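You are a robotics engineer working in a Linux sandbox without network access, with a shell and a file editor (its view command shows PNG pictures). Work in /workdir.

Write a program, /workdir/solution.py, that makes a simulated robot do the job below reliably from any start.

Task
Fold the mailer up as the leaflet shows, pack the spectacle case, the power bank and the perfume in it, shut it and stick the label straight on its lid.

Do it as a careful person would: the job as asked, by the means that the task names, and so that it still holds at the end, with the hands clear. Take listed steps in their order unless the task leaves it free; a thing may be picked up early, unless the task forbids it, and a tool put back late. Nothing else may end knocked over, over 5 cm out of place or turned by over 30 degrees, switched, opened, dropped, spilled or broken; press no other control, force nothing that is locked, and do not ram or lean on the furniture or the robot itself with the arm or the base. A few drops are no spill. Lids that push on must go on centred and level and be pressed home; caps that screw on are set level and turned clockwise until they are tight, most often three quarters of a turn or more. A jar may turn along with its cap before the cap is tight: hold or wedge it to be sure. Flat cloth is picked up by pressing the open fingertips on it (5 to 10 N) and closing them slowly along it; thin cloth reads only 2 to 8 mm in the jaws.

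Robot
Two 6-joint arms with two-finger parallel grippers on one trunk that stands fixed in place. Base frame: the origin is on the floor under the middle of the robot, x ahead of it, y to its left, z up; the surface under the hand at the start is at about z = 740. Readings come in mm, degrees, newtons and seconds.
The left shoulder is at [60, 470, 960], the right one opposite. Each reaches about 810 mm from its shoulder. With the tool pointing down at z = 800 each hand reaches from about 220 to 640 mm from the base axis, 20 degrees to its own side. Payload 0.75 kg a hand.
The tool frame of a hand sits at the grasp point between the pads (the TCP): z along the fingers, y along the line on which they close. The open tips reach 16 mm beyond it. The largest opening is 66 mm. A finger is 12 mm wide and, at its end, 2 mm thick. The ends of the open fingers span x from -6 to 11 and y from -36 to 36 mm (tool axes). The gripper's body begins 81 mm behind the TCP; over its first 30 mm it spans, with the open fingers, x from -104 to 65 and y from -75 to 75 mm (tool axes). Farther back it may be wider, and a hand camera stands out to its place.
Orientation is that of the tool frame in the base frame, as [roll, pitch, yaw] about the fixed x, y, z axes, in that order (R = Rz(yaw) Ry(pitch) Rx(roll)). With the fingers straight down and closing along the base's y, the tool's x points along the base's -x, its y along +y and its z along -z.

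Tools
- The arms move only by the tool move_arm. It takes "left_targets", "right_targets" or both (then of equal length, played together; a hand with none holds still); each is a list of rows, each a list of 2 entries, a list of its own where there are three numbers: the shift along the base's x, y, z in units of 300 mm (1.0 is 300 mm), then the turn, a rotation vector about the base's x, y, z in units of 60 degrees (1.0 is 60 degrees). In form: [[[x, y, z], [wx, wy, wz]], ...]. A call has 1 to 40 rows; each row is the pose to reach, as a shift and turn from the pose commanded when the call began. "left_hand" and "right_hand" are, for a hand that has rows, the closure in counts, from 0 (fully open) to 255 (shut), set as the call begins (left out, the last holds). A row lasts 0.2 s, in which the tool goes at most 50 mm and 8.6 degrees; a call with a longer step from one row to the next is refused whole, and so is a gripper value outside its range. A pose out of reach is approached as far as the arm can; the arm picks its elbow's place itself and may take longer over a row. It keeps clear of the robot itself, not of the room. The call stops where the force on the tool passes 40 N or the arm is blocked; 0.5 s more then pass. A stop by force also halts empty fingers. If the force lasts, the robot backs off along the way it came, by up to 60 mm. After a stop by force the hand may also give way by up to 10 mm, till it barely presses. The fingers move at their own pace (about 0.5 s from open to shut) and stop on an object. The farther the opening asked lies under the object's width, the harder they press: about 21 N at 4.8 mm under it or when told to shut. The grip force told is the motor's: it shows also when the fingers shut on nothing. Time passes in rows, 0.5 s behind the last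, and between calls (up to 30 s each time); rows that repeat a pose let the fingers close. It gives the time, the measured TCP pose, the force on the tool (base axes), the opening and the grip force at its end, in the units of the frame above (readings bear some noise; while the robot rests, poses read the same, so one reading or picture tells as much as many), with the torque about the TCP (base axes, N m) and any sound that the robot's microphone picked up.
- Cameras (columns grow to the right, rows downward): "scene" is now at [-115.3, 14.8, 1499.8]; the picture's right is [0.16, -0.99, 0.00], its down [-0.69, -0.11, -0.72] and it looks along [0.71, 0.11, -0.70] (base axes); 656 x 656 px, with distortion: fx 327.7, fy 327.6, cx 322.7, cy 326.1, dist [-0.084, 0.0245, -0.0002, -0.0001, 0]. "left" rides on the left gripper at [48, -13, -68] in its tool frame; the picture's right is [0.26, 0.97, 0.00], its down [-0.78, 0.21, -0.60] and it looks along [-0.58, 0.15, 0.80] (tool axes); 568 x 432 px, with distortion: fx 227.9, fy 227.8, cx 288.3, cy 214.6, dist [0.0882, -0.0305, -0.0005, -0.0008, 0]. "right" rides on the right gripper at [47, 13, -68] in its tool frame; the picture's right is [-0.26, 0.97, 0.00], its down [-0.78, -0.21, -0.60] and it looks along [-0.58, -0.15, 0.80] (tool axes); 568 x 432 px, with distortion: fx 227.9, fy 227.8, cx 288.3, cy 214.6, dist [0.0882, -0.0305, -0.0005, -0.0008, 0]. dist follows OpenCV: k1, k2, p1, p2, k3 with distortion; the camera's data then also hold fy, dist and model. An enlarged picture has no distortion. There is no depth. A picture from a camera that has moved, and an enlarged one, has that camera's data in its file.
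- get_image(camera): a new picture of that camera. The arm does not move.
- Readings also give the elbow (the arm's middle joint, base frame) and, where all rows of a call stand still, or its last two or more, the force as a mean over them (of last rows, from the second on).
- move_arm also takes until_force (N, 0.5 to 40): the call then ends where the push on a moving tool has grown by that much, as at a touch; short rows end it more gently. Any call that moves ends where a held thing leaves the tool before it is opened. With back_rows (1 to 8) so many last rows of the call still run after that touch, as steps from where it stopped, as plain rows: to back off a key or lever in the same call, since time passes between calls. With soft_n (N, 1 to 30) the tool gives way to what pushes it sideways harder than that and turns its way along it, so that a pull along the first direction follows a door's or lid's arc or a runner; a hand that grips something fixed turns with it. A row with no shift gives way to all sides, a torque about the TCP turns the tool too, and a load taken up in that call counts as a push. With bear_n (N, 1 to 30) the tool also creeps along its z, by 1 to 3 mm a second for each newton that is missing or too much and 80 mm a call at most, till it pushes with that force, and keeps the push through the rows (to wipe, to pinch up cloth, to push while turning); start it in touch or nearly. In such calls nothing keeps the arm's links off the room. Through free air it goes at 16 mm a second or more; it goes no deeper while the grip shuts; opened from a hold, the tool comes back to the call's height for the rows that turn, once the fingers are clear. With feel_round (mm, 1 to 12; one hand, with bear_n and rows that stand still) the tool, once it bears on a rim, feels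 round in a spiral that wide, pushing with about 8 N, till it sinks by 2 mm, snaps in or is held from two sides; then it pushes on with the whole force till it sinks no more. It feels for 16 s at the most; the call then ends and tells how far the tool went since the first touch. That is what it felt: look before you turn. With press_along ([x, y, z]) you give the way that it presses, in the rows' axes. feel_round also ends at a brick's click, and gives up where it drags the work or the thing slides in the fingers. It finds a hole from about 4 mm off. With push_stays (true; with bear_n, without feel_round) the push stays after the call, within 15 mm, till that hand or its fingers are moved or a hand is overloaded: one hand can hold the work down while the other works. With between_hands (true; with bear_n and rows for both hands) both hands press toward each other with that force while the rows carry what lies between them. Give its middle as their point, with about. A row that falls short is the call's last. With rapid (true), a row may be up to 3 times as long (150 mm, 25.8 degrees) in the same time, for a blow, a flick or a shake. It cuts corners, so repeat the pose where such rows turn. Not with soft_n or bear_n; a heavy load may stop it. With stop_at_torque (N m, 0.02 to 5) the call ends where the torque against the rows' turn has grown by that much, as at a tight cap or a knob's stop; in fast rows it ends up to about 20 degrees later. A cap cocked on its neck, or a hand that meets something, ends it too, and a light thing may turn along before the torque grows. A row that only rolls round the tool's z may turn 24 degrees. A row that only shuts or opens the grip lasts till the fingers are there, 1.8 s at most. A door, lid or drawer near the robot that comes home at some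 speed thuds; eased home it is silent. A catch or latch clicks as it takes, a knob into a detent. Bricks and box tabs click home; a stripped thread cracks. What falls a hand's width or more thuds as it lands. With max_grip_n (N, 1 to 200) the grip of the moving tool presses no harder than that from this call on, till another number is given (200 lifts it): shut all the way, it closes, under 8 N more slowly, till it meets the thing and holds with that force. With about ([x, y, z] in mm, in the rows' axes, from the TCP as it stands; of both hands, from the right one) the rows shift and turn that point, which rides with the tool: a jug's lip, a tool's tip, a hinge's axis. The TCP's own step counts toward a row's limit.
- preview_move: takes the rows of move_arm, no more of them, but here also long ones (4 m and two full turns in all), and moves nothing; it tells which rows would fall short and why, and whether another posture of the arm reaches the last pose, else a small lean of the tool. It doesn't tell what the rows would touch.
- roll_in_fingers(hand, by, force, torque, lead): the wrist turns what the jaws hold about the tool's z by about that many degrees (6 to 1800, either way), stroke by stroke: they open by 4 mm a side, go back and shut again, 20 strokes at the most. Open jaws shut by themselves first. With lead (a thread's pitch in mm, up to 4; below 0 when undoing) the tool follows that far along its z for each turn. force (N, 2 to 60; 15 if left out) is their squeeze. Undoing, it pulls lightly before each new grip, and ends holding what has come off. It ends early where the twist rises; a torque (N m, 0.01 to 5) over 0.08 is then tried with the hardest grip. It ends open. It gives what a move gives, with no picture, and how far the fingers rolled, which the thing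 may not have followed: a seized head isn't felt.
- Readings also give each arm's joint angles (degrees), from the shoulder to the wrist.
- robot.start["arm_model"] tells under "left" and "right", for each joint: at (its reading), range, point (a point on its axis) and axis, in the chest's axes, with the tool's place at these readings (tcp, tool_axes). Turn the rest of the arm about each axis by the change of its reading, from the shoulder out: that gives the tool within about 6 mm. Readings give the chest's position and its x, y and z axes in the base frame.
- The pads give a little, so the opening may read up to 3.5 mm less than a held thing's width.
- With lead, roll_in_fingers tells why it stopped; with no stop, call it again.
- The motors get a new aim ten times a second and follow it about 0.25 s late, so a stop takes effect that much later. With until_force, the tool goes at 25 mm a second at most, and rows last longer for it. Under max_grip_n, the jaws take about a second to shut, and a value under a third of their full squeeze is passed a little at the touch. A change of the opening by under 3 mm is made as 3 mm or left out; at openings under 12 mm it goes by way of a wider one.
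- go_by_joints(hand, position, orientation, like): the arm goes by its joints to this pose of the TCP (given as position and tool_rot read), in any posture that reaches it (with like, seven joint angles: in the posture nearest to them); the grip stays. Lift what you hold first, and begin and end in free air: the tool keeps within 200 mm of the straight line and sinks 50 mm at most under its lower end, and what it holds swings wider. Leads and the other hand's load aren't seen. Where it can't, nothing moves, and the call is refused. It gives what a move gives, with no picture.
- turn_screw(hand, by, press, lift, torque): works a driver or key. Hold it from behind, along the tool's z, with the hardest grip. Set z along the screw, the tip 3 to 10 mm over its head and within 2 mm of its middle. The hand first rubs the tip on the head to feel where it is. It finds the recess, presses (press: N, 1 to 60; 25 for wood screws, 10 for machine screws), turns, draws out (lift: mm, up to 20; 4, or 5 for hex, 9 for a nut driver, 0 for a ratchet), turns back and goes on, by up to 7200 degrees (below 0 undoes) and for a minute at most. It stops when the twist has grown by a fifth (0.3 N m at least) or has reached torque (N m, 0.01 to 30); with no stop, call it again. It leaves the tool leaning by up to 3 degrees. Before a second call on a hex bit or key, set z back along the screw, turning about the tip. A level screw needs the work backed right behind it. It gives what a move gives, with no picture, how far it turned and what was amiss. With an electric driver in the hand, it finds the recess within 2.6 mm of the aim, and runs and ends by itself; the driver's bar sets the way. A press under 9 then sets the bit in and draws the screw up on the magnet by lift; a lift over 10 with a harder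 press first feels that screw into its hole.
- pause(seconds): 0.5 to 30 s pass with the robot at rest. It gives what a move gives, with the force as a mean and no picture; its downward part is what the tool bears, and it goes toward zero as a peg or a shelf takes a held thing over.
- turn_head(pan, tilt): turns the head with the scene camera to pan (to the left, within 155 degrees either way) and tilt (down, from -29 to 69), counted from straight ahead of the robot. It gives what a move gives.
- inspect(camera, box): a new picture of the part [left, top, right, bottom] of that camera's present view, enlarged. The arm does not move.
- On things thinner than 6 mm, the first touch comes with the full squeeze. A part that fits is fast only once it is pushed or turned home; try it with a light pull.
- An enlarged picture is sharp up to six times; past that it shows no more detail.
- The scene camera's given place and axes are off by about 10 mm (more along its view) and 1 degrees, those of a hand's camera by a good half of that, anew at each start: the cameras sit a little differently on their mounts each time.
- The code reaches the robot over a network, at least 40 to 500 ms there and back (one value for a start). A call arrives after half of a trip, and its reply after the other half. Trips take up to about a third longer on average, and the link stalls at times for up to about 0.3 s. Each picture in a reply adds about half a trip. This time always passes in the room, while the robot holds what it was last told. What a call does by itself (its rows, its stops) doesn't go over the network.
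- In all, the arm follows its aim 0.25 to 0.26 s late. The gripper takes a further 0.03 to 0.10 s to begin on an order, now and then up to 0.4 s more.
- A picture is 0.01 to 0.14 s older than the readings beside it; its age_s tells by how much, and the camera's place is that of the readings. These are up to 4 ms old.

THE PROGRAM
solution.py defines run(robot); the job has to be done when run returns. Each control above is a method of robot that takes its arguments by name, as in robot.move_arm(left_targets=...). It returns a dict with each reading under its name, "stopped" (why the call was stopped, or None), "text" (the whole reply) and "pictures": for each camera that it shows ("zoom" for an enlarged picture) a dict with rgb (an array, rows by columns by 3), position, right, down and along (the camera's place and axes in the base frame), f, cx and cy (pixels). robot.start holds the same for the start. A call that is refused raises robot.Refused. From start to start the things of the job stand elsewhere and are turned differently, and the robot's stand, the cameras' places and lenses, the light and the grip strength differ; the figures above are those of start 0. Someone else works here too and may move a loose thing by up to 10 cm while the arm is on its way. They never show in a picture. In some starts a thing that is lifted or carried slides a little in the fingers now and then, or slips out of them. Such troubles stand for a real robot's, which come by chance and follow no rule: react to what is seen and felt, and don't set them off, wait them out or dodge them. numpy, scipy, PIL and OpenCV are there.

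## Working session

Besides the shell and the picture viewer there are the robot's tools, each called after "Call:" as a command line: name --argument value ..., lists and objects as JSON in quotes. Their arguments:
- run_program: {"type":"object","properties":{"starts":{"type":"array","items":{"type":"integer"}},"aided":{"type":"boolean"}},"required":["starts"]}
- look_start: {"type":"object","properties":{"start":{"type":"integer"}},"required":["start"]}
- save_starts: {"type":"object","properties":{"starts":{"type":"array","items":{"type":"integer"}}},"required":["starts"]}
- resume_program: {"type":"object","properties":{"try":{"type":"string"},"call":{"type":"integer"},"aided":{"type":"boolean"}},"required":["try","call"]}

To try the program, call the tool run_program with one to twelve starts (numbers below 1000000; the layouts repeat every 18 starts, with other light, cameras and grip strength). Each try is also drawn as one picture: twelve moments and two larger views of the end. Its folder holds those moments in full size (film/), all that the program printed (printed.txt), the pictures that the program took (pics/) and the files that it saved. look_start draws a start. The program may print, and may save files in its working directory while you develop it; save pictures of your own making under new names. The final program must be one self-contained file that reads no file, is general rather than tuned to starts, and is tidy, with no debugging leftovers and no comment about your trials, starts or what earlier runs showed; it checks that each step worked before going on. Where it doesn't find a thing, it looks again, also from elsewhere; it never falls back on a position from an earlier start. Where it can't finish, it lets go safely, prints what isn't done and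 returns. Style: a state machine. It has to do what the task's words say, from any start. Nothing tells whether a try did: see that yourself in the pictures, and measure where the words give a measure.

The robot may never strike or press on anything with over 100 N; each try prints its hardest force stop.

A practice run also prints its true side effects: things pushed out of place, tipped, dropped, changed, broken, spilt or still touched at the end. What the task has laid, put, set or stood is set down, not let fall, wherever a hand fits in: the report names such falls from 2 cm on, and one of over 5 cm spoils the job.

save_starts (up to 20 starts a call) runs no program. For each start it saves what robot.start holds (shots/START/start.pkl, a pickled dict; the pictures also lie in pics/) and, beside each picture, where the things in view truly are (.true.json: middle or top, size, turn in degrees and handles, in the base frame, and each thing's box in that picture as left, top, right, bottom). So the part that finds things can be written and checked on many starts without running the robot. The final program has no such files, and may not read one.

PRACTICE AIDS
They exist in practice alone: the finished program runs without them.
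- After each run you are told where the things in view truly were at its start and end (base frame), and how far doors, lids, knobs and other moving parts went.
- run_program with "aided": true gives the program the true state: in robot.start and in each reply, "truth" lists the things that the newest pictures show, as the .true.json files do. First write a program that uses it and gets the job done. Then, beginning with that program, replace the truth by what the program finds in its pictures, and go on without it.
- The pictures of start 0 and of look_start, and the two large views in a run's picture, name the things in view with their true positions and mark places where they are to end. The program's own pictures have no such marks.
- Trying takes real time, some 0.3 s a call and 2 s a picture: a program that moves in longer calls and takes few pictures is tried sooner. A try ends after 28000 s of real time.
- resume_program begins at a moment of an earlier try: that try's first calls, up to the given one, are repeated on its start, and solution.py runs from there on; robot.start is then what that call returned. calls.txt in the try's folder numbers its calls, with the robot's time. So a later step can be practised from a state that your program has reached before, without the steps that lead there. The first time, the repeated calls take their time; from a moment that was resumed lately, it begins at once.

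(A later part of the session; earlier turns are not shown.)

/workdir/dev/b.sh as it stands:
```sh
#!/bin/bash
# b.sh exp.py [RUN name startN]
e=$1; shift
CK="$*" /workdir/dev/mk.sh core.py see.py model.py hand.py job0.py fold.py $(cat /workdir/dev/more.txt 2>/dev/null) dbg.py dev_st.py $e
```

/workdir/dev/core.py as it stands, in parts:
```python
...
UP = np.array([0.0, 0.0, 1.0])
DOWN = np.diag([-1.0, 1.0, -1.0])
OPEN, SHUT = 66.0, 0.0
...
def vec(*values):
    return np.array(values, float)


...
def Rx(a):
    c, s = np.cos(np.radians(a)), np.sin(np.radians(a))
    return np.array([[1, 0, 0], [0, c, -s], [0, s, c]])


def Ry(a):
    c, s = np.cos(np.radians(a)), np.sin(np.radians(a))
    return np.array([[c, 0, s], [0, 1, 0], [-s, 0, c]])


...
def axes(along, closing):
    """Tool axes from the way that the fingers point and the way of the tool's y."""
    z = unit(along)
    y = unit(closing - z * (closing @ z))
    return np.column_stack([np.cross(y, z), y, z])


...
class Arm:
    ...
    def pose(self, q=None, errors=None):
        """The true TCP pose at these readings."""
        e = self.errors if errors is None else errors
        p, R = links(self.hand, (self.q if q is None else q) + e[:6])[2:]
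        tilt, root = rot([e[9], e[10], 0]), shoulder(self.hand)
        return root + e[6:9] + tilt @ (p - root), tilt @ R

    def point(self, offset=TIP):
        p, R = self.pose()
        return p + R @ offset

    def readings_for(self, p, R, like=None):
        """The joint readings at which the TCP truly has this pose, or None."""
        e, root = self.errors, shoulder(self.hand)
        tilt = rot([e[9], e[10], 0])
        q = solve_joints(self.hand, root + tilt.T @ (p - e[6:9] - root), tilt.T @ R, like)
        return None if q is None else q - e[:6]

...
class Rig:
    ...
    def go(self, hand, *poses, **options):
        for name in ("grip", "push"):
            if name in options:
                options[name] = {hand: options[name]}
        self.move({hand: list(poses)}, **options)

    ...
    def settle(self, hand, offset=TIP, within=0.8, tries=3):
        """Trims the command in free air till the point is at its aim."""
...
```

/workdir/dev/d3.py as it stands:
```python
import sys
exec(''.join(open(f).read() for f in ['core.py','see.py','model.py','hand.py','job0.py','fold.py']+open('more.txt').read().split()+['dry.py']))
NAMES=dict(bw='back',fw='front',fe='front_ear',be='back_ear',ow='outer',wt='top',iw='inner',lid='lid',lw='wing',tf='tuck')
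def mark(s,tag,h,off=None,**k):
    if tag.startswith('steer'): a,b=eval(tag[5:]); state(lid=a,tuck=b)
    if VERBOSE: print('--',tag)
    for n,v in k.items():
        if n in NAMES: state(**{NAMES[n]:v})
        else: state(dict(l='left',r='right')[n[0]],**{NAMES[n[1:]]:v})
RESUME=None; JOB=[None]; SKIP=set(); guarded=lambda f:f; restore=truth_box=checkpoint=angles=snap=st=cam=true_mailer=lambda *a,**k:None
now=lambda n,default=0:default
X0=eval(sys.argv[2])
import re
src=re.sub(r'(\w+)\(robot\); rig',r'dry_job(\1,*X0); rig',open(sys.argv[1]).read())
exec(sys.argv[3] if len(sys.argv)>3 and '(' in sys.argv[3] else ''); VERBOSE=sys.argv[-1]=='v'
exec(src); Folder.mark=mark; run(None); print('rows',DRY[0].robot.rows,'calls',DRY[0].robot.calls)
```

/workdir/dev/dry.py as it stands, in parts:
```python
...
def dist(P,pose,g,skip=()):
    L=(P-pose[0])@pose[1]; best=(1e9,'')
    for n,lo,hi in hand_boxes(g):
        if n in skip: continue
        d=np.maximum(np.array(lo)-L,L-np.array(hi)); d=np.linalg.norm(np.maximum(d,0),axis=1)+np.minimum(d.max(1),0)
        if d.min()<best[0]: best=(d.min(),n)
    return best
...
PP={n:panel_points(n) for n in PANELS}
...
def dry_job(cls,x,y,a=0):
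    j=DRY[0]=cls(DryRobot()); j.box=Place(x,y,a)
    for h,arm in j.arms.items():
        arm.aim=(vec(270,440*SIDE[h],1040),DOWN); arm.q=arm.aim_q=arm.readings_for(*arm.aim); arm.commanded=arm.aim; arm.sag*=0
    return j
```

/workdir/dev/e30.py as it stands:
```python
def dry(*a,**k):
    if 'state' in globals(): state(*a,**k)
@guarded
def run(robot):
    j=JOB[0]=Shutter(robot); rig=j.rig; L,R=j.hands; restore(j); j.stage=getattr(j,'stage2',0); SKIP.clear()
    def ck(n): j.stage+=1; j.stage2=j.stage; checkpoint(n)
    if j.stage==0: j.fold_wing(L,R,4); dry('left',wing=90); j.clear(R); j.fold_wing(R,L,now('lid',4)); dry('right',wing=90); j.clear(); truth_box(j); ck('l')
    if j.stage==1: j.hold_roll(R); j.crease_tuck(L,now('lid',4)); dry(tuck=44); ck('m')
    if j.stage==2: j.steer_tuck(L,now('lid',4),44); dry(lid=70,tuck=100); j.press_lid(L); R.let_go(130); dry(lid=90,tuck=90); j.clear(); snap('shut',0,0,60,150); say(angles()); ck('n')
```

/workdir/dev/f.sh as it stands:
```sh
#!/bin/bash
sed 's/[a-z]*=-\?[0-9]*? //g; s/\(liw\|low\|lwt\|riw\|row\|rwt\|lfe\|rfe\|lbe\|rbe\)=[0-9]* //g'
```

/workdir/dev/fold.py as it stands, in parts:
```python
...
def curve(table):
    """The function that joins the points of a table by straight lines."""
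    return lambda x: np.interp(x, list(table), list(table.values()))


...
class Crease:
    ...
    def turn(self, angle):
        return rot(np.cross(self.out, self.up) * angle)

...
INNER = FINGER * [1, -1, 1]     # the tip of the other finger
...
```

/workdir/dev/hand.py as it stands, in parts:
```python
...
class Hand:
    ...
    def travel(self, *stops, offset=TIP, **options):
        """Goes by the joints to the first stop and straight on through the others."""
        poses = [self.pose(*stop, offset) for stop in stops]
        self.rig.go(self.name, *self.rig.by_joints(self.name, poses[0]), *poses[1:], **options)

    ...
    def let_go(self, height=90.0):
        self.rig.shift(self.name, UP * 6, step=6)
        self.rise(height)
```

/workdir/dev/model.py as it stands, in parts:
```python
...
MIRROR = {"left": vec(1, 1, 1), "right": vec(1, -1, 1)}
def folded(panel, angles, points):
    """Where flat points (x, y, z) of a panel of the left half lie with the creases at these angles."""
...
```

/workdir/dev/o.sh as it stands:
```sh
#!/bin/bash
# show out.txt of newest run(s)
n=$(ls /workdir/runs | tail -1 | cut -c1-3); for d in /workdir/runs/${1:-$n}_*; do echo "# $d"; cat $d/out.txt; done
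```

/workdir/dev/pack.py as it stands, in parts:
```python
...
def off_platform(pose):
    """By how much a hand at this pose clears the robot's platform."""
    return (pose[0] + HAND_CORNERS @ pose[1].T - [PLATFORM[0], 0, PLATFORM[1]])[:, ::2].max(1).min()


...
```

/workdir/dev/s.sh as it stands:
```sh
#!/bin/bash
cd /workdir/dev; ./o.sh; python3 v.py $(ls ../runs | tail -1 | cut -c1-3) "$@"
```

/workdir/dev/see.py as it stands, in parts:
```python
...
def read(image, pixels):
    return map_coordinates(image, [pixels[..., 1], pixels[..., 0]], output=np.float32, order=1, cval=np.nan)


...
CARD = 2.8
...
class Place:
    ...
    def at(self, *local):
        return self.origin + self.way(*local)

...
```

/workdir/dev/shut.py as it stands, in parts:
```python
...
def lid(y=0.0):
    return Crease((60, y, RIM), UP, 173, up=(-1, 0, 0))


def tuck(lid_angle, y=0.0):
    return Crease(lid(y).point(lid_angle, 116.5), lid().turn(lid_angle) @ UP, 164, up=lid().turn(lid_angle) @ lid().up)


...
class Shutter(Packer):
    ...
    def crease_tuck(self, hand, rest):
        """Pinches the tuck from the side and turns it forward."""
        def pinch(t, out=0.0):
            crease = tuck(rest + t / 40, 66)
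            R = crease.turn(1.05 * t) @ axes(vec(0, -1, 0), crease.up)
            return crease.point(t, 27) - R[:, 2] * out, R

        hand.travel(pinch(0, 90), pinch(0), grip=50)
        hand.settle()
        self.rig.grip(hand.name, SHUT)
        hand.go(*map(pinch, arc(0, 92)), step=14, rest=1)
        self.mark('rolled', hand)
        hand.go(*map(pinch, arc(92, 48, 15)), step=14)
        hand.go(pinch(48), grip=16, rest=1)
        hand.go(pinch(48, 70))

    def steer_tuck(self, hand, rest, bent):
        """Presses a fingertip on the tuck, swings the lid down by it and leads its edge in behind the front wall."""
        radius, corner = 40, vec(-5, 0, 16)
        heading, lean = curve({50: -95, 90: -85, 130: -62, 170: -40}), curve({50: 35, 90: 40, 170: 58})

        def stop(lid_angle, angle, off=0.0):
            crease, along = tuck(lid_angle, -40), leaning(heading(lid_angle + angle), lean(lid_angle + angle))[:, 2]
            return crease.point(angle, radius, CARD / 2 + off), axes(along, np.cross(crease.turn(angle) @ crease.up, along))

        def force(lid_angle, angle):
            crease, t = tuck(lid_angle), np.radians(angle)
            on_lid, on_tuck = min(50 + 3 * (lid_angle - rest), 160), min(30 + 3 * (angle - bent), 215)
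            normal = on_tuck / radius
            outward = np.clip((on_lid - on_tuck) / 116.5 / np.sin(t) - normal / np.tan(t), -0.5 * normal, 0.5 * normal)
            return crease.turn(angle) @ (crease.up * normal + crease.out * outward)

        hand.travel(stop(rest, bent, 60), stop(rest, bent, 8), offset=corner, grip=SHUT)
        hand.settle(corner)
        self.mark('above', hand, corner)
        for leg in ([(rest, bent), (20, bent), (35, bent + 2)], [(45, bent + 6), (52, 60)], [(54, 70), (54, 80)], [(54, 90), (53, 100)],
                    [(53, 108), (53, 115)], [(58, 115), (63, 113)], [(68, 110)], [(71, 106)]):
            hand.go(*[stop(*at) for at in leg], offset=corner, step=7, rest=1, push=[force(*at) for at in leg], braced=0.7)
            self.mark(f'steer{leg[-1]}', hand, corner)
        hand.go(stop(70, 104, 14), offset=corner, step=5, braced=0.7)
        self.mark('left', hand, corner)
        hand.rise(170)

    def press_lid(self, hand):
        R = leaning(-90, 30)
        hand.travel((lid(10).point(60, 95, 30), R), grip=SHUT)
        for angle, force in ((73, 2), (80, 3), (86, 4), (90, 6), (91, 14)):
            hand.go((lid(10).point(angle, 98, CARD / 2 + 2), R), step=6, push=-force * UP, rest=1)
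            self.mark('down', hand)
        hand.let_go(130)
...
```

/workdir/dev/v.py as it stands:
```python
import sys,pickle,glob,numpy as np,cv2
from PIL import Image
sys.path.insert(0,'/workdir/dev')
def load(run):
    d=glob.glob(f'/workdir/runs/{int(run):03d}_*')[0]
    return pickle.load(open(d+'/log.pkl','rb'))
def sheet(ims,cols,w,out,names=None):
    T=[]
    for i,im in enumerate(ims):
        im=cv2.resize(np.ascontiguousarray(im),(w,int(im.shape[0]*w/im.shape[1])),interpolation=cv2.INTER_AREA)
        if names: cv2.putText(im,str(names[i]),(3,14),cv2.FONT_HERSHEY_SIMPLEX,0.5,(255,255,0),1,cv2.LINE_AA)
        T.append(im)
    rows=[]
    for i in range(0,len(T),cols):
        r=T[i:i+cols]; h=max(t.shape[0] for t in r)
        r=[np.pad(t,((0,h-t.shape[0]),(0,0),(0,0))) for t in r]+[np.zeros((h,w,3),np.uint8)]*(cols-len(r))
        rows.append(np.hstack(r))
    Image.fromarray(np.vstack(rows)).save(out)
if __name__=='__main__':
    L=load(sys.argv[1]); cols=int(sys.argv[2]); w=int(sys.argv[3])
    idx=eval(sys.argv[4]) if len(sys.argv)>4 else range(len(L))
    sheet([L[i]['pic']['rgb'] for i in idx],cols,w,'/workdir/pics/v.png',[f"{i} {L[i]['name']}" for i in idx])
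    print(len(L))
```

```bash
cd /workdir/dev; python3 - <<'E'
s=open('shut.py').read()
a=s.index("        radius, corner = 40"); b=s.index("        def force(lid_angle, angle):")
s=s[:a]+'''        radius, pitch = 42, curve({50: -15, 90: 5, 135: 22, 175: 42})

        def stop(lid_angle, angle, off=0.0):
            crease, R = tuck(lid_angle, -40), Ry(-pitch(lid_angle + angle)) @ Rx(-10) @ DOWN
            corner = np.abs(crease.turn(angle) @ crease.up @ R) @ (5, 2, 0)
            return crease.point(angle, radius, CARD / 2 + corner + off), R

'''+s[b:]
s=s.replace(", offset=corner","").replace("settle(corner)","settle()").replace(", hand, corner)",", hand)")
open('shut.py','w').write(s)
E
python3 d3.py e30.py 380,15,0 "state(back=89,front=90,lid=3,front_ear=90,back_ear=90,outer=90,top=90,inner=90)" v | sed -n '/steer_tuck/,$p'; ./b.sh e30.py 058 m start5
```

```text
resume 058_start5 call 497Traceback (most recent call last):
  File "/workdir/dev/d3.py", line 16, in <module>
    exec(src); Folder.mark=mark; run(None); print('rows',DRY[0].robot.rows,'calls',DRY[0].robot.calls)
                                 ~~~^^^^^^
  File "<string>", line 9, in run
  File "<string>", line 1377, in steer_tuck
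  File "<string>", line 680, in travel
  File "<string>", line 326, in by_joints
Trouble: the left hand does not reach
```

```bash
cd /workdir/dev; cat > t25.py <<'E'
import sys
exec(''.join(open(f).read() for f in ['core.py','see.py','model.py','hand.py','job0.py','fold.py']+open('more.txt').read().split()+['dry.py']))
j=dry_job(Shutter,380,15,0); L=j.left
for y in (-40,):
 for (l,t,off),hl in (((4,44,30),[(-10,35),(-5,25),(0,20)]),((45,50,0),[(5,20),(5,15)]),((54,80,0),[(22,10),(22,5)]),((53,115,0),[(38,10),(38,0)]),((71,106,0),[(42,10),(42,0)])):
  c=tuck(l,y); n=c.turn(t)@c.up
  for p,sd in hl:
        R=Ry(-p)@Rx(-sd)@DOWN; pose=L.pose(c.point(t,42,1.4+off),R); q=L.arm.readings_for(*pose)
        if q is None: continue
        nl=R.T@n; pyramid=nl[2]-0.39*(abs(nl[0])+abs(nl[1]))
        W=j.box.at(np.vstack([folded(p,dict(back=90,lid=l,tuck=t),PP[p])*m for p in('lid','tuck') for m in MIRROR.values()]))
        print(y,(l,t),p,sd,q,'pyr %.2f'%pyramid,'plat %.0f'%off_platform(pose),'card %.0f'%dist(W,pose,0,('tip','finger'))[0])
E
python3 t25.py
```

```text
-40 (4, 44) -10 35 [43. 41. 50. 33. 73. 41.] pyr 0.30 plat 195 card 46
-40 (4, 44) -5 25 [47. 46. 37. 20. 82. 48.] pyr 0.36 plat 200 card 62
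-40 (4, 44) 0 20 [49. 47. 33. 13. 85. 50.] pyr 0.34 plat 199 card 68
-40 (45, 50) 5 20 [61. 30. 80.  7. 50. 56.] pyr 0.81 plat 99 card 55
-40 (45, 50) 5 15 [62. 33. 74.  3. 57. 60.] pyr 0.86 plat 99 card 64
-40 (54, 80) 22 10 [ 69.  35.  81. -22.  48.  80.] pyr 0.70 plat 50 card 56
-40 (54, 80) 22 5 [ 70.  38.  75. -23.  56.  80.] pyr 0.75 plat 53 card 64
-40 (53, 115) 38 10 [ 72.  37.  86. -49.  44. 101.] pyr 0.45 plat 40 card 45
-40 (53, 115) 38 0 [ 74.  43.  74. -43.  59.  95.] pyr 0.52 plat 41 card 59
-40 (71, 106) 42 10 [ 75.  41.  88. -59.  43. 113.] pyr 0.37 plat 26 card 42
-40 (71, 106) 42 0 [ 76.  46.  77. -50.  57. 105.] pyr 0.43 plat 28 card 57
```

```bash
cd /workdir/dev; python3 - <<'E'
s=open('shut.py').read()
s=s.replace("radius, pitch = 42, curve({50: -15, 90: 5, 135: 22, 175: 42})","radius, pitch, lean = 42, curve({50: -5, 90: 5, 135: 22, 175: 40}), curve({50: 28, 135: 6})")
s=s.replace("Rx(-10) @ DOWN","Rx(-lean(lid_angle + angle)) @ DOWN").replace("stop(rest, bent, 60)","stop(rest, bent, 40)")
open('shut.py','w').write(s)
E
python3 d3.py e30.py 380,15,0 "state(back=89,front=90,lid=3,front_ear=90,back_ear=90,outer=90,top=90,inner=90)" v | sed -n '/steer_tuck/,$p'; ./b.sh e30.py 058 m start5
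```

```text
steer_tuck:1377 l n=15 [ 29. -40. 218.] [47. 40. 51. 23. 72. 44.] 
-- above
steer_tuck:1382 l n=16 [-48. -40. 169.] [58. 31. 73. 10. 58. 54.] 
-- steer(35, 46)
steer_tuck:1382 l n=9 [-72. -40. 123.] [66. 33. 79. -9. 52. 69.] 
steer_tuck:1382 r n=9 [ -5. -95.  66.] [ 40.  29. 105.  53.  33.  88.] r.lid/cam=3 r.tuck/cam=4
-- steer(52, 60)
steer_tuck:1382 l n=3 [-67. -40. 106.] [ 70.  37.  77. -22.  55.  79.] 
-- steer(54, 80)
steer_tuck:1382 l n=2 [-56. -40.  99.] [ 72.  38.  79. -34.  52.  89.] 
-- steer(53, 100)
steer_tuck:1382 l n=2 [-47. -40.  94.] [ 73.  39.  81. -44.  50.  97.] other=20
steer_tuck:1382 r n=2 [ -5. -95.  66.] [ 40.  29. 105.  53.  33.  88.] other=20
-- steer(53, 115)
steer_tuck:1382 l n=4 [-52. -40.  76.] [ 75.  41.  83. -51.  49. 105.] other=13
-- steer(63, 113)
steer_tuck:1382 l n=2 [-55. -40.  66.] [ 75.  42.  83. -52.  49. 106.] other=9
-- steer(68, 110)
steer_tuck:1382 l n=1 [-58. -40.  61.] [ 75.  42.  84. -52.  49. 107.] other=11
-- steer(71, 106)
steer_tuck:1384 l n=4 [-73. -40.  64.] [ 77.  41.  85. -51.  49. 108.] other=14
-- left
steer_tuck:1386 l n=3 [-73. -40. 158.] [ 77.  32.  81. -44.  58.  96.] 
press_lid:1390 l n=20 [ -7.  10. 138.] [ 47.  28.  89.  29.  44. -60.] 
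press_lid:1392 l n=9 [-33.  10.  96.] [ 50.  29.  96.  33.  36. -64.] 
-- down
press_lid:1392 l n=2 [-36.  10.  85.] [ 50.  30.  97.  35.  34. -66.] 
-- down
press_lid:1392 l n=2 [-38.  10.  75.] [ 50.  31.  98.  36.  33. -67.] 
-- down
press_lid:1392 l n=2 [-38.  10.  68.] [ 50.  31.  98.  37.  32. -68.] l.tuck/finger=-6
-- down
press_lid:1392 l n=3 [-38.  10.  66.] [ 50.  32.  98.  37.  32. -69.] l.tuck/finger=-6
-- down
let_go:696 l n=5 [-38.  10.  72.] [ 50.  31.  98.  36.  33. -68.] l.tuck/finger=-6
let_go:697 l n=2 [-38.  10. 116.] [ 50.  26.  96.  31.  38. -61.] 
-- shut
let_go:696 r n=3 [ -5. -95.  72.] [ 40.  28. 105.  52.  34.  89.] 
let_go:697 r n=2 [ -5. -95. 117.] [ 40.  23. 104.  45.  38.  98.] 
clear:863 l n=22 [-20. 285. 160.] [ 18.   0. 122.  24.  54.   5.] 
None
rows 508 calls 66
resume 058_start5 call 497
```

```bash
cd /workdir/dev; python3 - <<'E'
s=open('shut.py').read()
s=s.replace("tuck(lid_angle, -40)","tuck(lid_angle, -28)").replace("[(68, 110)], [(71, 106)]","[(68, 110)]").replace("stop(70, 104, 14)","stop(66, 104, 14)")
open('shut.py','w').write(s)
E
python3 d3.py e30.py 380,15,0 "state(back=89,front=90,lid=3,front_ear=90,back_ear=90,outer=90,top=90,inner=90)" | sed -n '/steer_tuck/,$p'; ./b.sh e30.py 058 m start5
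```

```text
steer_tuck:1382 r n=9 [ -5. -95.  66.] [ 40.  29. 105.  53.  33.  88.] r.lid/cam=3 r.tuck/cam=4
press_lid:1392 l n=2 [-38.  10.  68.] [ 50.  31.  98.  37.  32. -68.] l.tuck/finger=-6
None
rows 512 calls 65
resume 058_start5 call 497
```

Call:
resume_program --try "058_start5" --call 497 --aided true

```text
start 5: the program ran to its end; ended at 773 s after 41 calls; force stops 0; side effects: none; picture: runs/060_start5/film.png
truly, at the start (base frame, mm): mailer middle [298.0, 5.0, 741.0], turned -68.0 degrees; spectacle case middle [339.0, 521.0, 753.0], turned 92.0 degrees; mailer inside top [302.0, 6.0, 743.0], turned -68.0 degrees; power bank middle [429.0, 335.0, 750.0], turned 102.0 degrees; perfume middle [271.0, 335.0, 753.0], turned -89.0 degrees; label middle [349.0, -355.0, 815.0], turned -51.0 degrees; mailer right outer wall middle [346.0, -116.0, 741.0], turned to -0.0 degrees (shut 90.0, open 0.0); mailer back wall middle [383.0, 38.0, 741.0], turned to -0.0 degrees (shut 90.0, open 0.0); mailer right back ear middle [426.0, -75.0, 741.0], turned to 0.0 degrees (shut 90.0, open 0.0); mailer right wall top middle [359.0, -148.0, 741.0], turned to 0.0 degrees (shut 90.0, open 0.0); mailer front wall middle [214.0, -28.0, 741.0], turned to 0.0 degrees (shut 90.0, open 0.0); mailer right front ear middle [260.0, -141.0, 741.0], turned to -0.0 degrees (shut 90.0, open 0.0); mailer right inner wall middle [372.0, -180.0, 741.0], turned to 0.0 degrees (shut 90.0, open 0.0); mailer right lid wing middle [506.0, -31.0, 741.0], turned to 0.0 degrees (shut 90.0, open 0.0); mailer lid middle [465.0, 71.0, 741.0], turned to -0.0 degrees (shut 90.0, open 0.0); mailer left back ear middle [336.0, 151.0, 741.0], turned to 0.0 degrees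 (shut 90.0, open 0.0)
truly, at the end (base frame, mm): mailer middle [414.0, 16.0, 741.0], turned -110.0 degrees; spectacle case middle [413.0, 36.0, 772.0], turned 62.0 degrees; mailer inside top [417.0, 14.0, 743.0], turned -110.0 degrees; power bank middle [414.0, -13.0, 753.0], turned -26.0 degrees; perfume middle [388.0, -50.0, 756.0], turned 157.0 degrees; label middle [349.0, -355.0, 815.0], turned -51.0 degrees; label feeder middle [388.0, -324.0, 777.0], turned -51.0 degrees; mailer left front ear middle [416.0, 116.0, 772.0], turned to 89.5 degrees (shut 90.0, open 0.0); mailer left wall top middle [446.0, 105.0, 805.0], turned to 81.6 degrees (shut 90.0, open 0.0); mailer left lid wing middle [475.0, 85.0, 862.0], turned to 92.8 degrees (shut 90.0, open 0.0); mailer right lid wing middle [416.0, -77.0, 862.0], turned to 91.7 degrees (shut 90.0, open 0.0); mailer left outer wall middle [448.0, 108.0, 773.0], turned to 89.6 degrees (shut 90.0, open 0.0); mailer left inner wall middle [445.0, 102.0, 775.0], turned to 97.7 degrees (shut 90.0, open 0.0); mailer right wall top middle [381.0, -74.0, 805.0], turned to 81.1 degrees (shut 90.0, open 0.0); mailer right back ear middle [412.0, -85.0, 772.0], turned to 89.5 degrees (shut 90.0, open 0.0); mailer right outer wall middle [380.0, -77.0, 773.0], turned to 89.6 degrees (shut 90.0, open 0.0)
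truly, parts that move: mailer right outer wall turns from 90 (shut) to 0 (open) degrees: -0 at the start, -0 to 90.4 on the way, 89.6 at the end; mailer back wall turns from 90 (shut) to 0 (open) degrees: -0 at the start, -0 to 89.3 on the way, 89.3 at the end; mailer right back ear turns from 90 (shut) to 0 (open) degrees: 0 at the start, 0 to 90 on the way, 89.5 at the end; mailer right wall top turns from 90 (shut) to 0 (open) degrees: 0 at the start, 0 to 81.1 on the way, 81.1 at the end; mailer front wall turns from 90 (shut) to 0 (open) degrees: 0 at the start, 0 to 90 on the way, 90 at the end; mailer right front ear turns from 90 (shut) to 0 (open) degrees: -0 at the start, -0 to 89.5 on the way, 89.5 at the end; mailer right inner wall turns from 90 (shut) to 0 (open) degrees: 0 at the start, 0 to 99.2 on the way, 98.1 at the end; mailer right lid wing turns from 90 (shut) to 0 (open) degrees: 0 at the start, 0 to 100.4 on the way, 91.7 at the end
```

```bash
cd /workdir/dev; ./s.sh 4 400 "[0,1,2,3,4,5,6,7,8,10,13,15]" | ./f.sh
```

```text
# /workdir/runs/060_start5
above l [ 27.6 -29.1 220.7] F [-1.2  0.4 -0.9] g 0.0 bw=89 fw=90 llw=93 lid=2 rlw=100 tf=34 [413.  16. -19.] t 23
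steer(35, 46) l [-51.3 -28.6 169.6] F [ 3.5 -5.6 -0.8] g 0.0 bw=89 fw=90 llw=93 lid=2 rlw=100 tf=34 [413.  17. -19.] t 23
steer(52, 60) l [-70.  -25.7 124.8] F [ 0.7 -1.5  1.4] g 0.0 bw=89 fw=90 lid=2 rlw=99 tf=34 [413.  17. -19.] t 22
steer(54, 80) l [-58.9 -21.7 109.7] F [-1.2  4.5  0.1] g 0.0 bw=89 fw=90 lid=2 rlw=99 [413.  17. -19.] t 22
steer(53, 100) l [-42.7 -19.  102.6] F [-0.9 -0.7  1. ] g 0.0 bw=89 fw=90 lid=3 rlw=98 [413.  17. -19.] t 22
steer(53, 115) l [-32.3 -18.   95.9] F [-0.8 -0.3  2.1] g 0.0 bw=89 fw=90 lid=3 rlw=100 [413.  17. -19.] t 23
steer(63, 113) l [-35.  -20.4  85.2] F [-1.8  1.8  7.1] g 0.0 bw=89 fw=90 lid=3 rlw=97 [413.  18. -19.] t 22
steer(68, 110) l [-38.  -16.9  69.4] F [ 0.8 -0.6  1.9] g 0.0 bw=89 fw=90 lid=3 rlw=92 [414.  16. -20.] t 0
left l [-73.8 -27.9  74.3] F [ 0.7 -5.5 -2. ] g 0.0 bw=89 fw=90 lid=3 rlw=92 tf=34 [414.  16. -20.] t 0
down l [-34.5  12.9  92.2] F [-0.4 -0.9  2. ] g 0.0 fw=90 llw=93 lid=3 rlw=92 [414.  16. -20.] t 0
down l [-37.   13.2  78.6] F [ 0.5 -0.7  1.5] g 0.0 fw=90 lid=3 rlw=92 [414.  16. -20.] t 0
down l [-40.   13.5  66.9] F [ 0.4 -1.4  1.1] g 0.0 fw=90 lid=3 rlw=92 [414.  16. -20.] t 0
down l [-42.7  15.1  57.1] F [ 0.3 -0.5  1.8] g 0.0 fw=90 rlw=92 [414.  16. -20.] t 0
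down l [-46.   20.5  44.5] F [0.8 0.1 2.5] g 0.0 fw=90 rlw=92 [414.  16. -20.] t 0
shut l [-37.5   8.7 112.2] F [ 0.8 -0.7 -2.5] g 0.0 fw=90 lid=3 rlw=92 tf=34 [414.  16. -20.] t 0
llw=93 rlw=92 tf=34?
## checkpoint n 538 773.3
real 97 robot 773.3 calls 538
16
```

View /workdir/pics/v.png

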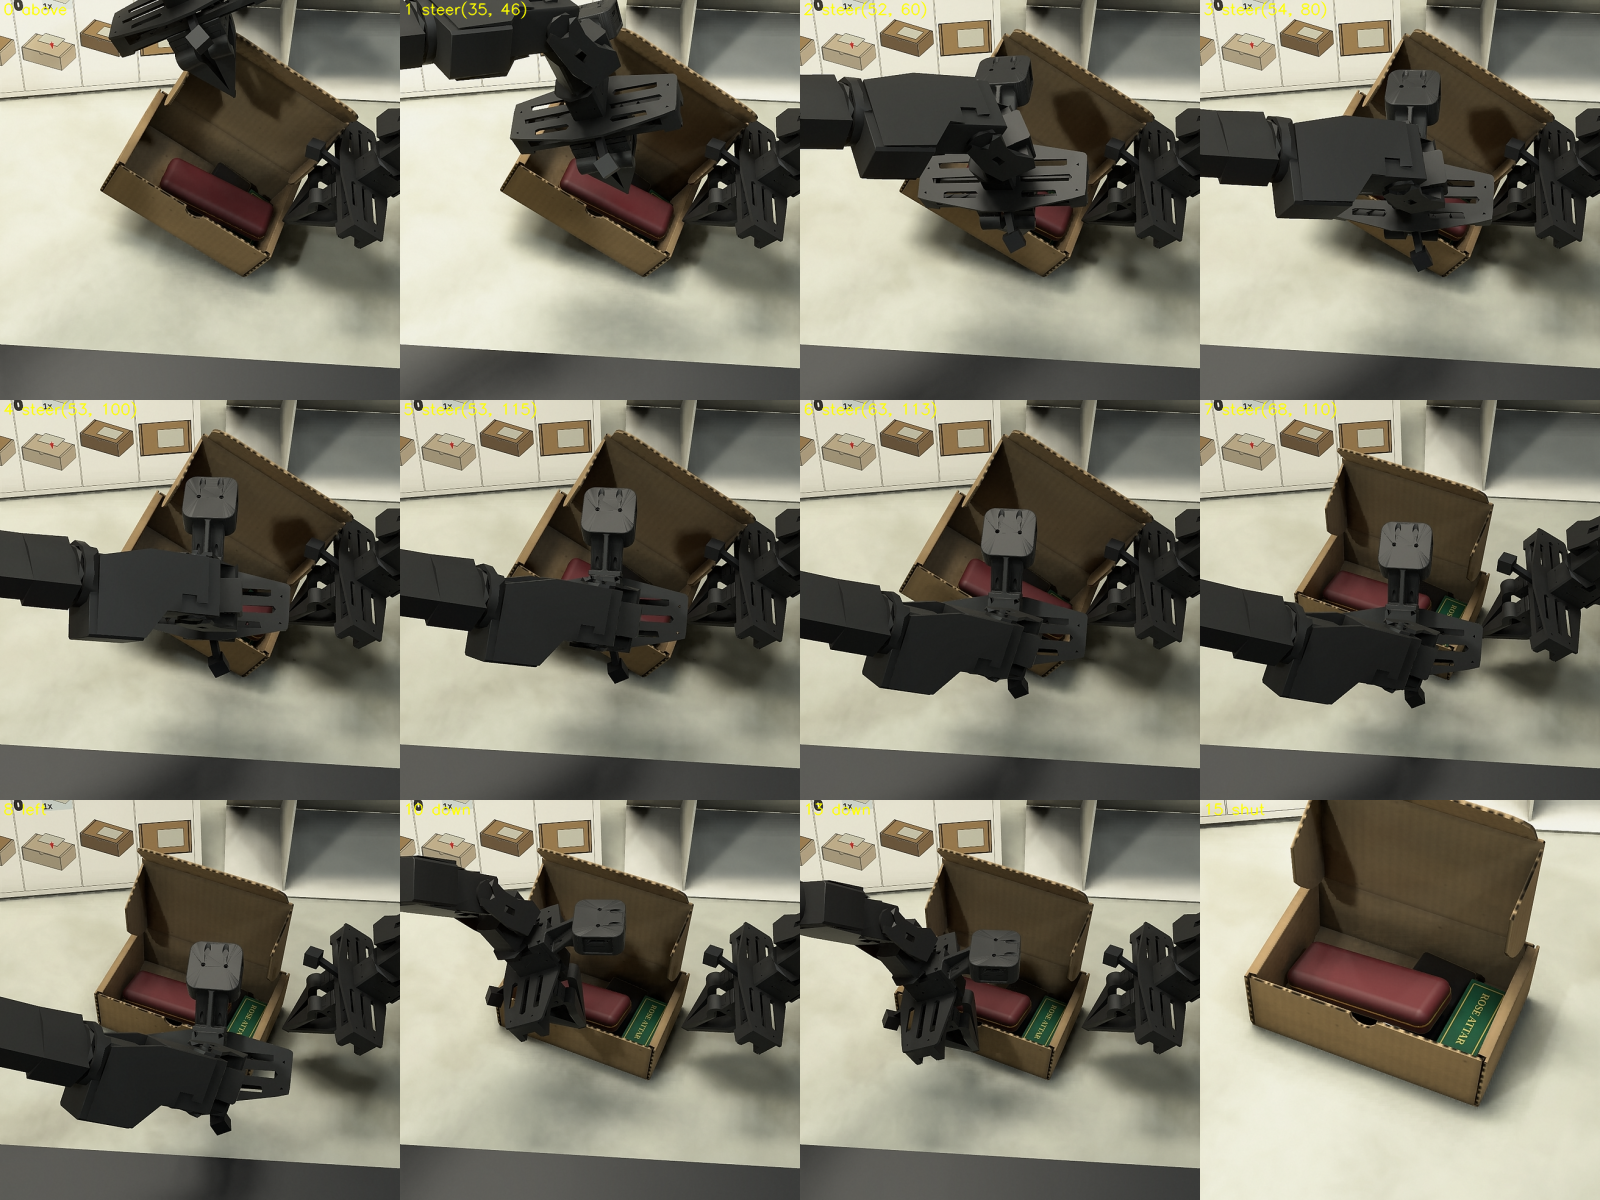

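```bash
cd /workdir/dev; python3 - <<'E'
s=open('shut.py').read()
s=s.replace("        hand.travel(stop(rest, bent, 40), stop(rest, bent, 8), grip=SHUT)","        above, R = stop(rest, bent, 40)\n        hand.travel((above + vec(0, 170, 15), R), (above, R), stop(rest, bent, 8), grip=SHUT)")
open('shut.py','w').write(s)
E
python3 d3.py e30.py 380,15,0 "state(back=89,front=90,lid=3,front_ear=90,back_ear=90,outer=90,top=90,inner=90)" | sed -n '/steer_tuck/,$p'; ./b.sh e30.py 058 m start5
```

```text
steer_tuck:1383 r n=9 [ -5. -95.  66.] [ 40.  29. 105.  53.  33.  88.] r.lid/cam=3 r.tuck/cam=4
press_lid:1393 l n=2 [-38.  10.  68.] [ 50.  31.  98.  37.  32. -68.] l.tuck/finger=-6
None
rows 517 calls 65
resume 058_start5 call 497
```

Call:
resume_program --try "058_start5" --call 497 --aided true

```text
start 5: the program ran to its end; ended at 774 s after 41 calls; force stops 0; side effects: none; picture: runs/061_start5/film.png
truly, at the start (base frame, mm): mailer middle [298.0, 5.0, 741.0], turned -68.0 degrees; spectacle case middle [339.0, 521.0, 753.0], turned 92.0 degrees; mailer inside top [302.0, 6.0, 743.0], turned -68.0 degrees; power bank middle [429.0, 335.0, 750.0], turned 102.0 degrees; perfume middle [271.0, 335.0, 753.0], turned -89.0 degrees; label middle [349.0, -355.0, 815.0], turned -51.0 degrees; mailer right outer wall middle [346.0, -116.0, 741.0], turned to -0.0 degrees (shut 90.0, open 0.0); mailer back wall middle [383.0, 38.0, 741.0], turned to -0.0 degrees (shut 90.0, open 0.0); mailer right back ear middle [426.0, -75.0, 741.0], turned to 0.0 degrees (shut 90.0, open 0.0); mailer right wall top middle [359.0, -148.0, 741.0], turned to 0.0 degrees (shut 90.0, open 0.0); mailer front wall middle [214.0, -28.0, 741.0], turned to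 0.0 degrees (shut 90.0, open 0.0); mailer right front ear middle [260.0, -141.0, 741.0], turned to -0.0 degrees (shut 90.0, open 0.0); mailer right inner wall middle [372.0, -180.0, 741.0], turned to 0.0 degrees (shut 90.0, open 0.0); mailer right lid wing middle [506.0, -31.0, 741.0], turned to 0.0 degrees (shut 90.0, open 0.0); mailer lid middle [465.0, 71.0, 741.0], turned to -0.0 degrees (shut 90.0, open 0.0); mailer left back ear middle [336.0, 151.0, 741.0], turned to 0.0 degrees (shut 90.0, open 0.0)
truly, at the end (base frame, mm): mailer middle [379.0, 10.0, 741.0], turned -92.0 degrees; spectacle case middle [367.0, 21.0, 779.0], turned 89.0 degrees; mailer inside top [383.0, 10.0, 743.0], turned -92.0 degrees; power bank middle [385.0, 36.0, 753.0], turned -5.0 degrees; perfume middle [377.0, -27.0, 756.0], turned 177.0 degrees; label middle [349.0, -355.0, 815.0], turned -51.0 degrees; label feeder middle [388.0, -324.0, 777.0], turned -51.0 degrees; mailer left lid wing middle [422.0, 97.0, 863.0], turned to 88.5 degrees (shut 90.0, open 0.0); mailer left wall top middle [383.0, 106.0, 805.0], turned to 81.6 degrees (shut 90.0, open 0.0); mailer left outer wall middle [383.0, 109.0, 773.0], turned to 89.6 degrees (shut 90.0, open 0.0); mailer left front ear middle [350.0, 107.0, 772.0], turned to 89.5 degrees (shut 90.0, open 0.0); mailer left inner wall middle [383.0, 102.0, 775.0], turned to 97.7 degrees (shut 90.0, open 0.0); mailer left back ear middle [416.0, 104.0, 772.0], turned to 89.5 degrees (shut 90.0, open 0.0); mailer right lid wing middle [415.0, -77.0, 863.0], turned to 91.8 degrees (shut 90.0, open 0.0); mailer right wall top middle [376.0, -85.0, 805.0], turned to 80.3 degrees (shut 90.0, open 0.0); mailer right outer wall middle [376.0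, -88.0, 773.0], turned to 89.6 degrees (shut 90.0, open 0.0)
truly, parts that move: mailer right outer wall turns from 90 (shut) to 0 (open) degrees: -0 at the start, -0 to 90.4 on the way, 89.6 at the end; mailer back wall turns from 90 (shut) to 0 (open) degrees: -0 at the start, -0 to 91.2 on the way, 87.7 at the end; mailer right back ear turns from 90 (shut) to 0 (open) degrees: 0 at the start, 0 to 90.2 on the way, 89.5 at the end; mailer right wall top turns from 90 (shut) to 0 (open) degrees: 0 at the start, 0 to 80.3 on the way, 80.3 at the end; mailer front wall turns from 90 (shut) to 0 (open) degrees: 0 at the start, 0 to 89.5 on the way, 89.3 at the end; mailer right front ear turns from 90 (shut) to 0 (open) degrees: -0 at the start, -0 to 90.1 on the way, 89.5 at the end; mailer right inner wall turns from 90 (shut) to 0 (open) degrees: 0 at the start, 0 to 99 on the way, 98.9 at the end; mailer right lid wing turns from 90 (shut) to 0 (open) degrees: 0 at the start, 0 to 91.9 on the way, 91.8 at the end
```

```bash
cd /workdir/dev; ./s.sh 4 400 "[0,1,2,3,4,5,6,7,8,10,13,15]" | ./f.sh
```

```text
# /workdir/runs/061_start5
above l [ 29.1 -29.7 221.2] F [-1.5  1.6 -1.6] g 0.0 bw=89 fw=90 llw=93 lid=4 rlw=92 tf=44 [377.   9.  -2.] t 0
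steer(35, 46) l [-45.4 -26.4 173.2] F [ 5.5 -5.5 -0.1] g 0.0 bw=91 fw=90 llw=93 lid=23 rlw=92 tf=62 [377.   9.  -2.] t 0
steer(52, 60) l [-67.9 -25.4 128.5] F [-0.2 -0.5  3.1] g 0.0 bw=91 fw=90 llw=93 lid=39 rlw=92 tf=75 [377.   9.  -2.] t 0
steer(54, 80) l [-62.4 -25.1 112.6] F [-3.6  4.2  1.6] g 0.0 bw=91 fw=90 llw=93 lid=40 rlw=92 tf=89 [377.   9.  -2.] t 0
steer(53, 100) l [-49.1 -24.8 105.8] F [-2.8 -2.6  3.2] g 0.0 bw=91 fw=90 llw=93 lid=38 rlw=92 tf=105 [378.   9.  -2.] t 0
steer(53, 115) l [-30.5 -18.   96.9] F [0.4 0.  1.4] g 0.0 bw=91 fw=90 llw=93 lid=18 rlw=92 tf=57 [378.   9.  -2.] t 0
steer(63, 113) l [-34.  -16.7  79.9] F [-0.5 -1.3  1.4] g 0.0 bw=91 fw=90 llw=93 lid=18 rlw=92 tf=57 [378.   9.  -2.] t 0
steer(68, 110) l [-36.3 -16.   70.5] F [ 0.2 -0.4  2.2] g 0.0 bw=91 fw=90 lid=18 rlw=92 tf=57 [378.   9.  -2.] t 0
left l [-71.6 -27.1  75.7] F [ 0.7 -4.9 -2.1] g 0.0 bw=91 fw=90 lid=18 rlw=92 tf=57 [378.   9.  -2.] t 0
down l [-28.5   7.8 104.3] F [-0.3  1.1 15.4] g 0.0 fw=90 llw=93 lid=6 rlw=92 tf=111 [378.  10.  -2.] t 0
down l [-38.8   7.3  85.1] F [-1.8 -0.1  6.5] g 0.0 fw=90 llw=93 lid=6 rlw=92 tf=137 [378.  10.  -2.] t 0
down l [-43.7   9.4  70.1] F [-1.  -0.9  4.6] g 0.0 fw=90 lid=6 rlw=92 [378.  10.  -2.] t 0
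down l [-45.5  11.5  59.1] F [-0.9 -0.6  3.1] g 0.0 bw=88 fw=90 rlw=92 [378.  10.  -2.] t 0
down l [-46.4  16.4  48.6] F [-0.1 -0.1  5.1] g 0.0 bw=88 fw=89 rlw=92 [378.  10.  -2.] t 0
shut l [-39.6   7.  112.1] F [-1.4 -0.9 -2.5] g 0.0 fw=89 llw=88 lid=-11 rlw=92 tf=81 [379.  10.  -2.] t 0
llw=88 rlw=92 tf=80?
## checkpoint n 538 774.2
real 142 robot 774.2 calls 538
16
```

View /workdir/pics/v.png

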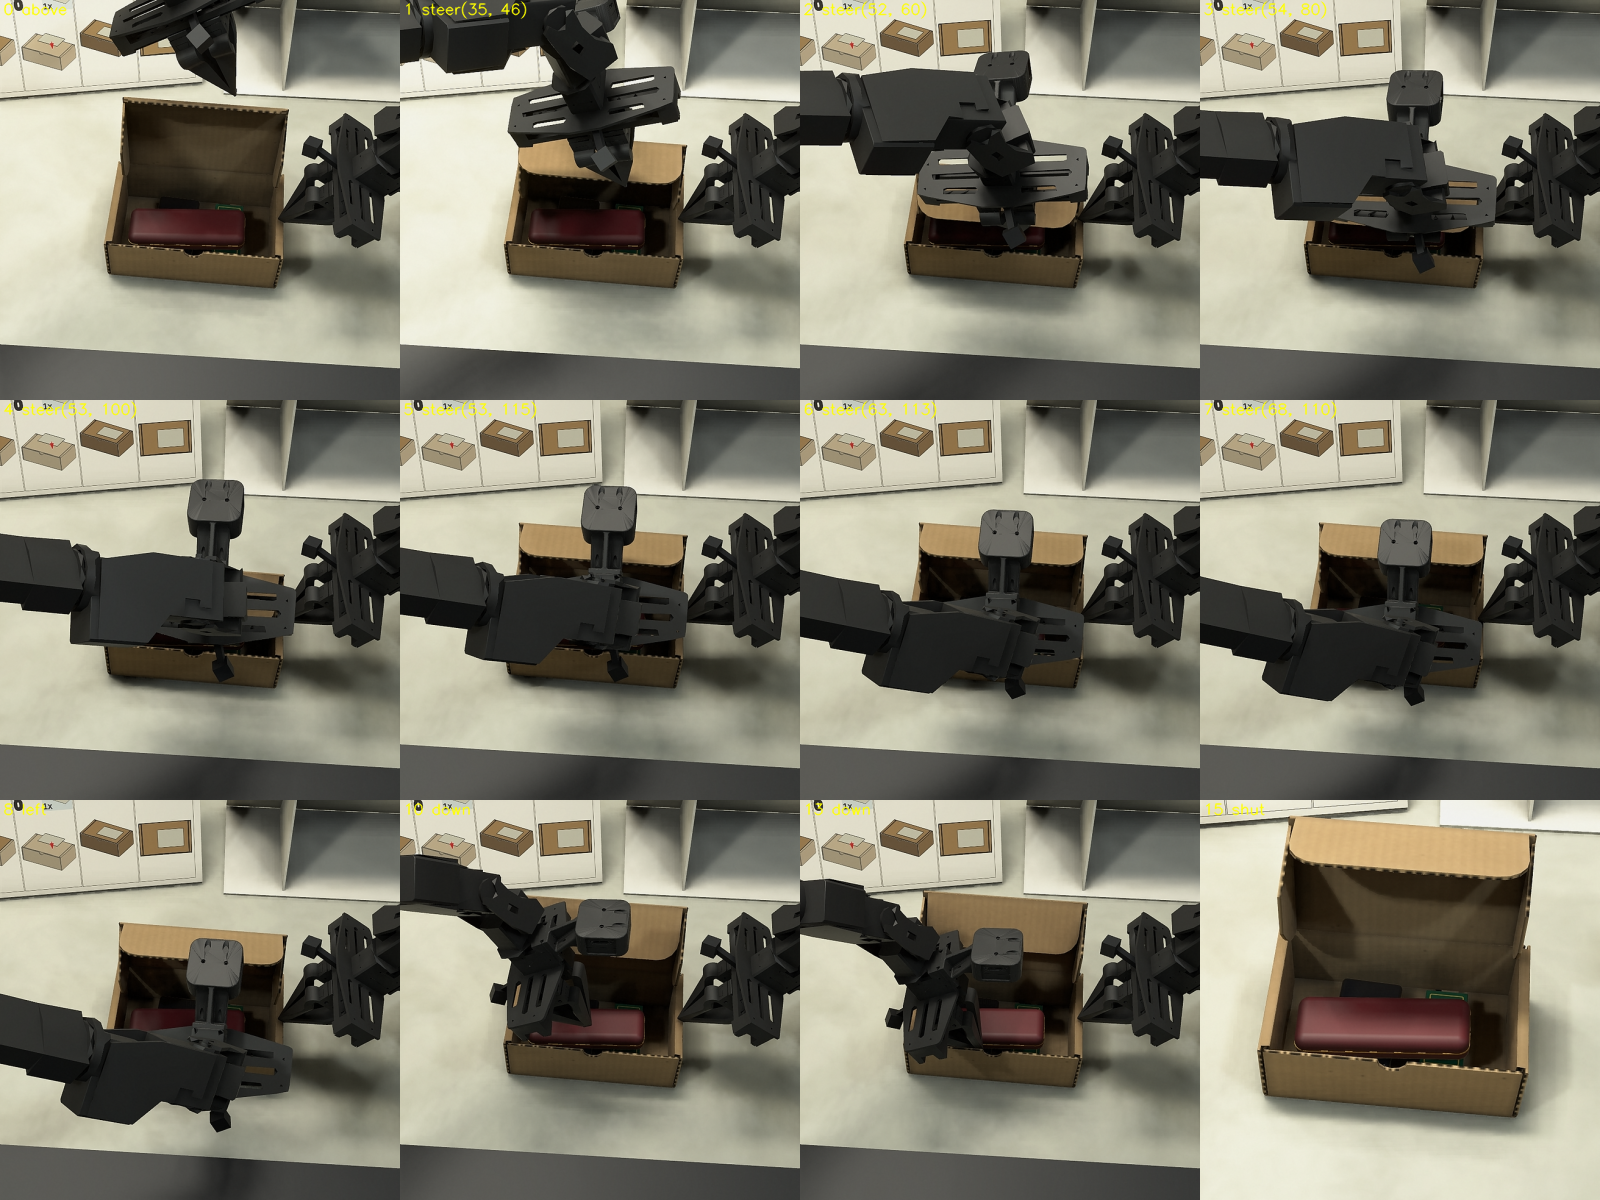

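```bash
cd /workdir/dev; python3 - <<'E'
s=open('shut.py').read()
a=s.index("    def steer_tuck")
s=s[:a]+'''    def steer_tuck(self, hand, rest, bent):
        """With one finger on the tuck and one on the lid, swings the lid down and leads the tuck in behind the front wall."""
        def astride(lid_angle, angle, off=0.0):
            radius = np.interp(angle, (45, 80), (30, 37))
            on_tuck = tuck(lid_angle, -24).point(angle, radius, CARD / 2 + off)
            across = on_tuck - lid(-24).point(lid_angle, 90, CARD / 2 + off)
            pitch, gap = max(-14, np.degrees(np.arctan2(-across[2], -across[0]))), np.linalg.norm(across)
            R = Ry(-pitch) @ Rx(-np.interp(lid_angle + angle, (50, 135), (28, 8))) @ axes(-UP, vec(-1, 0, 0))
            return (on_tuck - R[:, 1] * gap / 2, R), gap

        def force(lid_angle, angle):
            crease, on_tuck = tuck(lid_angle), min(3.3 * (angle - bent), 215) / 37
            left = min(20 + 3.5 * (lid_angle - rest), 165) - on_tuck * (37 + 116.5 * np.cos(np.radians(angle)))
            return crease.turn(angle) @ crease.up * on_tuck + crease.up * max(0.0, left) / 90

        (above, R), gap = astride(rest, bent, 40)
        hand.travel((above + vec(0, 170, 15), R), (above, R), astride(rest, bent, 8)[0], grip=gap)
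        hand.settle()
        self.mark('above', hand)
        for leg in ([(rest, bent), (20, bent + 7)], [(32, bent + 11), (44, bent + 14)], [(54, 64)], [(55, 76)], [(55, 88)],
                    [(54, 100)], [(53, 114)], [(58, 115), (63, 113)], [(68, 110)]):
            hand.go(*[astride(*at)[0] for at in leg], grip=astride(*leg[-1])[1], step=6, rest=1, braced=0.7,
                    push=[force(*at) for at in leg])
            self.mark(f'steer{leg[-1]}', hand)
        R, finger = Ry(-8) @ Rx(-12) @ axes(-UP, vec(-1, 0, 0)), vec(0, -hand.arm.opening / 2, 16)
        hand.go((lid(-24).point(69, 90, CARD / 2), R), offset=finger, push=-2 * UP, step=6, braced=0.7)
        self.mark('turned', hand)
        for angle, down in ((73, 2), (80, 3), (86, 4), (90, 6), (91, 14)):
            hand.go((lid(-24).point(angle, 96, CARD / 2), R), offset=INNER, grip=OPEN, step=6, push=-down * UP, rest=1)
            self.mark('down', hand, INNER)
        hand.let_go(130)
        self.mark('shut', hand)
'''
open('shut.py','w').write(s)
s=open('e30.py').read().replace(" dry(lid=70,tuck=100); j.press_lid(L);","")
open('e30.py','w').write(s)
E
python3 d3.py e30.py 380,15,0 "state(back=89,front=90,lid=3,front_ear=90,back_ear=90,outer=90,top=90,inner=90)" v | sed -n '/steer_tuck/,$p' | grep -v '^--'; ./b.sh e30.py 058 m start5
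```

```text
resume 058_start5 call 497Traceback (most recent call last):
  File "/workdir/dev/d3.py", line 16, in <module>
    exec(src); Folder.mark=mark; run(None); print('rows',DRY[0].robot.rows,'calls',DRY[0].robot.calls)
                                 ~~~^^^^^^
  File "<string>", line 9, in run
  File "<string>", line 1377, in steer_tuck
  File "<string>", line 680, in travel
  File "<string>", line 334, in go
  File "<string>", line 1440, in dry_move
  File "<string>", line 285, in move
  File "<string>", line 1437, in dry_rows
  File "<string>", line 277, in rows_for
  File "<string>", line 189, in row_after
Trouble: the left hand does not reach
```

```bash
cd /workdir/dev; python3 - <<'E'
s=open('shut.py').read()
s=s.replace("def astride(lid_angle, angle, off=0.0):","def astride(lid_angle, angle):").replace("CARD / 2 + off)","CARD / 2)").replace("max(-14, np.degrees","max(-10, np.degrees").replace("(28, 8)","(30, 8)")
s=s.replace('''        (above, R), gap = astride(rest, bent, 40)
        hand.travel((above + vec(0, 170, 15), R), (above, R), astride(rest, bent, 8)[0], grip=gap)''','''        (point, R), gap = astride(rest, bent)
        hand.travel((point + vec(0, 170, 50), R), (point + UP * 40, R), (point + UP * 10, R), grip=gap)''')
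open('shut.py','w').write(s)
E
python3 d3.py e30.py 380,15,0 "state(back=89,front=90,lid=3,front_ear=90,back_ear=90,outer=90,top=90,inner=90)" v | sed -n '/steer_tuck/,$p' | grep -v '^--'; ./b.sh e30.py 058 m start5
```

```text
steer_tuck:1377 l n=30 [ 57. -24. 207.] [ 42.  44.  46.  29.  77. 131.] 
steer_tuck:1382 l n=10 [ 17. -24. 181.] [ 46.  41.  56.  25.  73. 133.] 
steer_tuck:1382 l n=12 [-27. -24. 138.] [ 52.  40.  63.  19.  71. 138.] 
steer_tuck:1382 r n=12 [ -5. -95.  66.] [ 40.  29. 105.  53.  33.  88.] r.lid/cam=4 r.wing/cam=4
steer_tuck:1382 l n=4 [-38. -24. 118.] [ 57.  38.  70.   7.  62. 144.] 
steer_tuck:1382 l n=2 [-38. -24. 113.] [ 61.  37.  73.  -5.  58. 152.] 
steer_tuck:1382 l n=2 [-36. -24. 110.] [ 64.  36.  77. -15.  53. 160.] 
steer_tuck:1382 l n=1 [-32. -24. 109.] [ 66.  35.  81. -25.  49. 168.]  ROOM=7
resume 058_start5 call 497Traceback (most recent call last):
  File "/workdir/dev/d3.py", line 16, in <module>
    exec(src); Folder.mark=mark; run(None); print('rows',DRY[0].robot.rows,'calls',DRY[0].robot.calls)
                                 ~~~^^^^^^
  File "<string>", line 9, in run
  File "<string>", line 1382, in steer_tuck
  File "<string>", line 674, in go
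  File "<string>", line 1440, in dry_move
  File "<string>", line 285, in move
  File "<string>", line 1437, in dry_rows
  File "<string>", line 277, in rows_for
  File "<string>", line 189, in row_after
Trouble: the left hand does not reach
```

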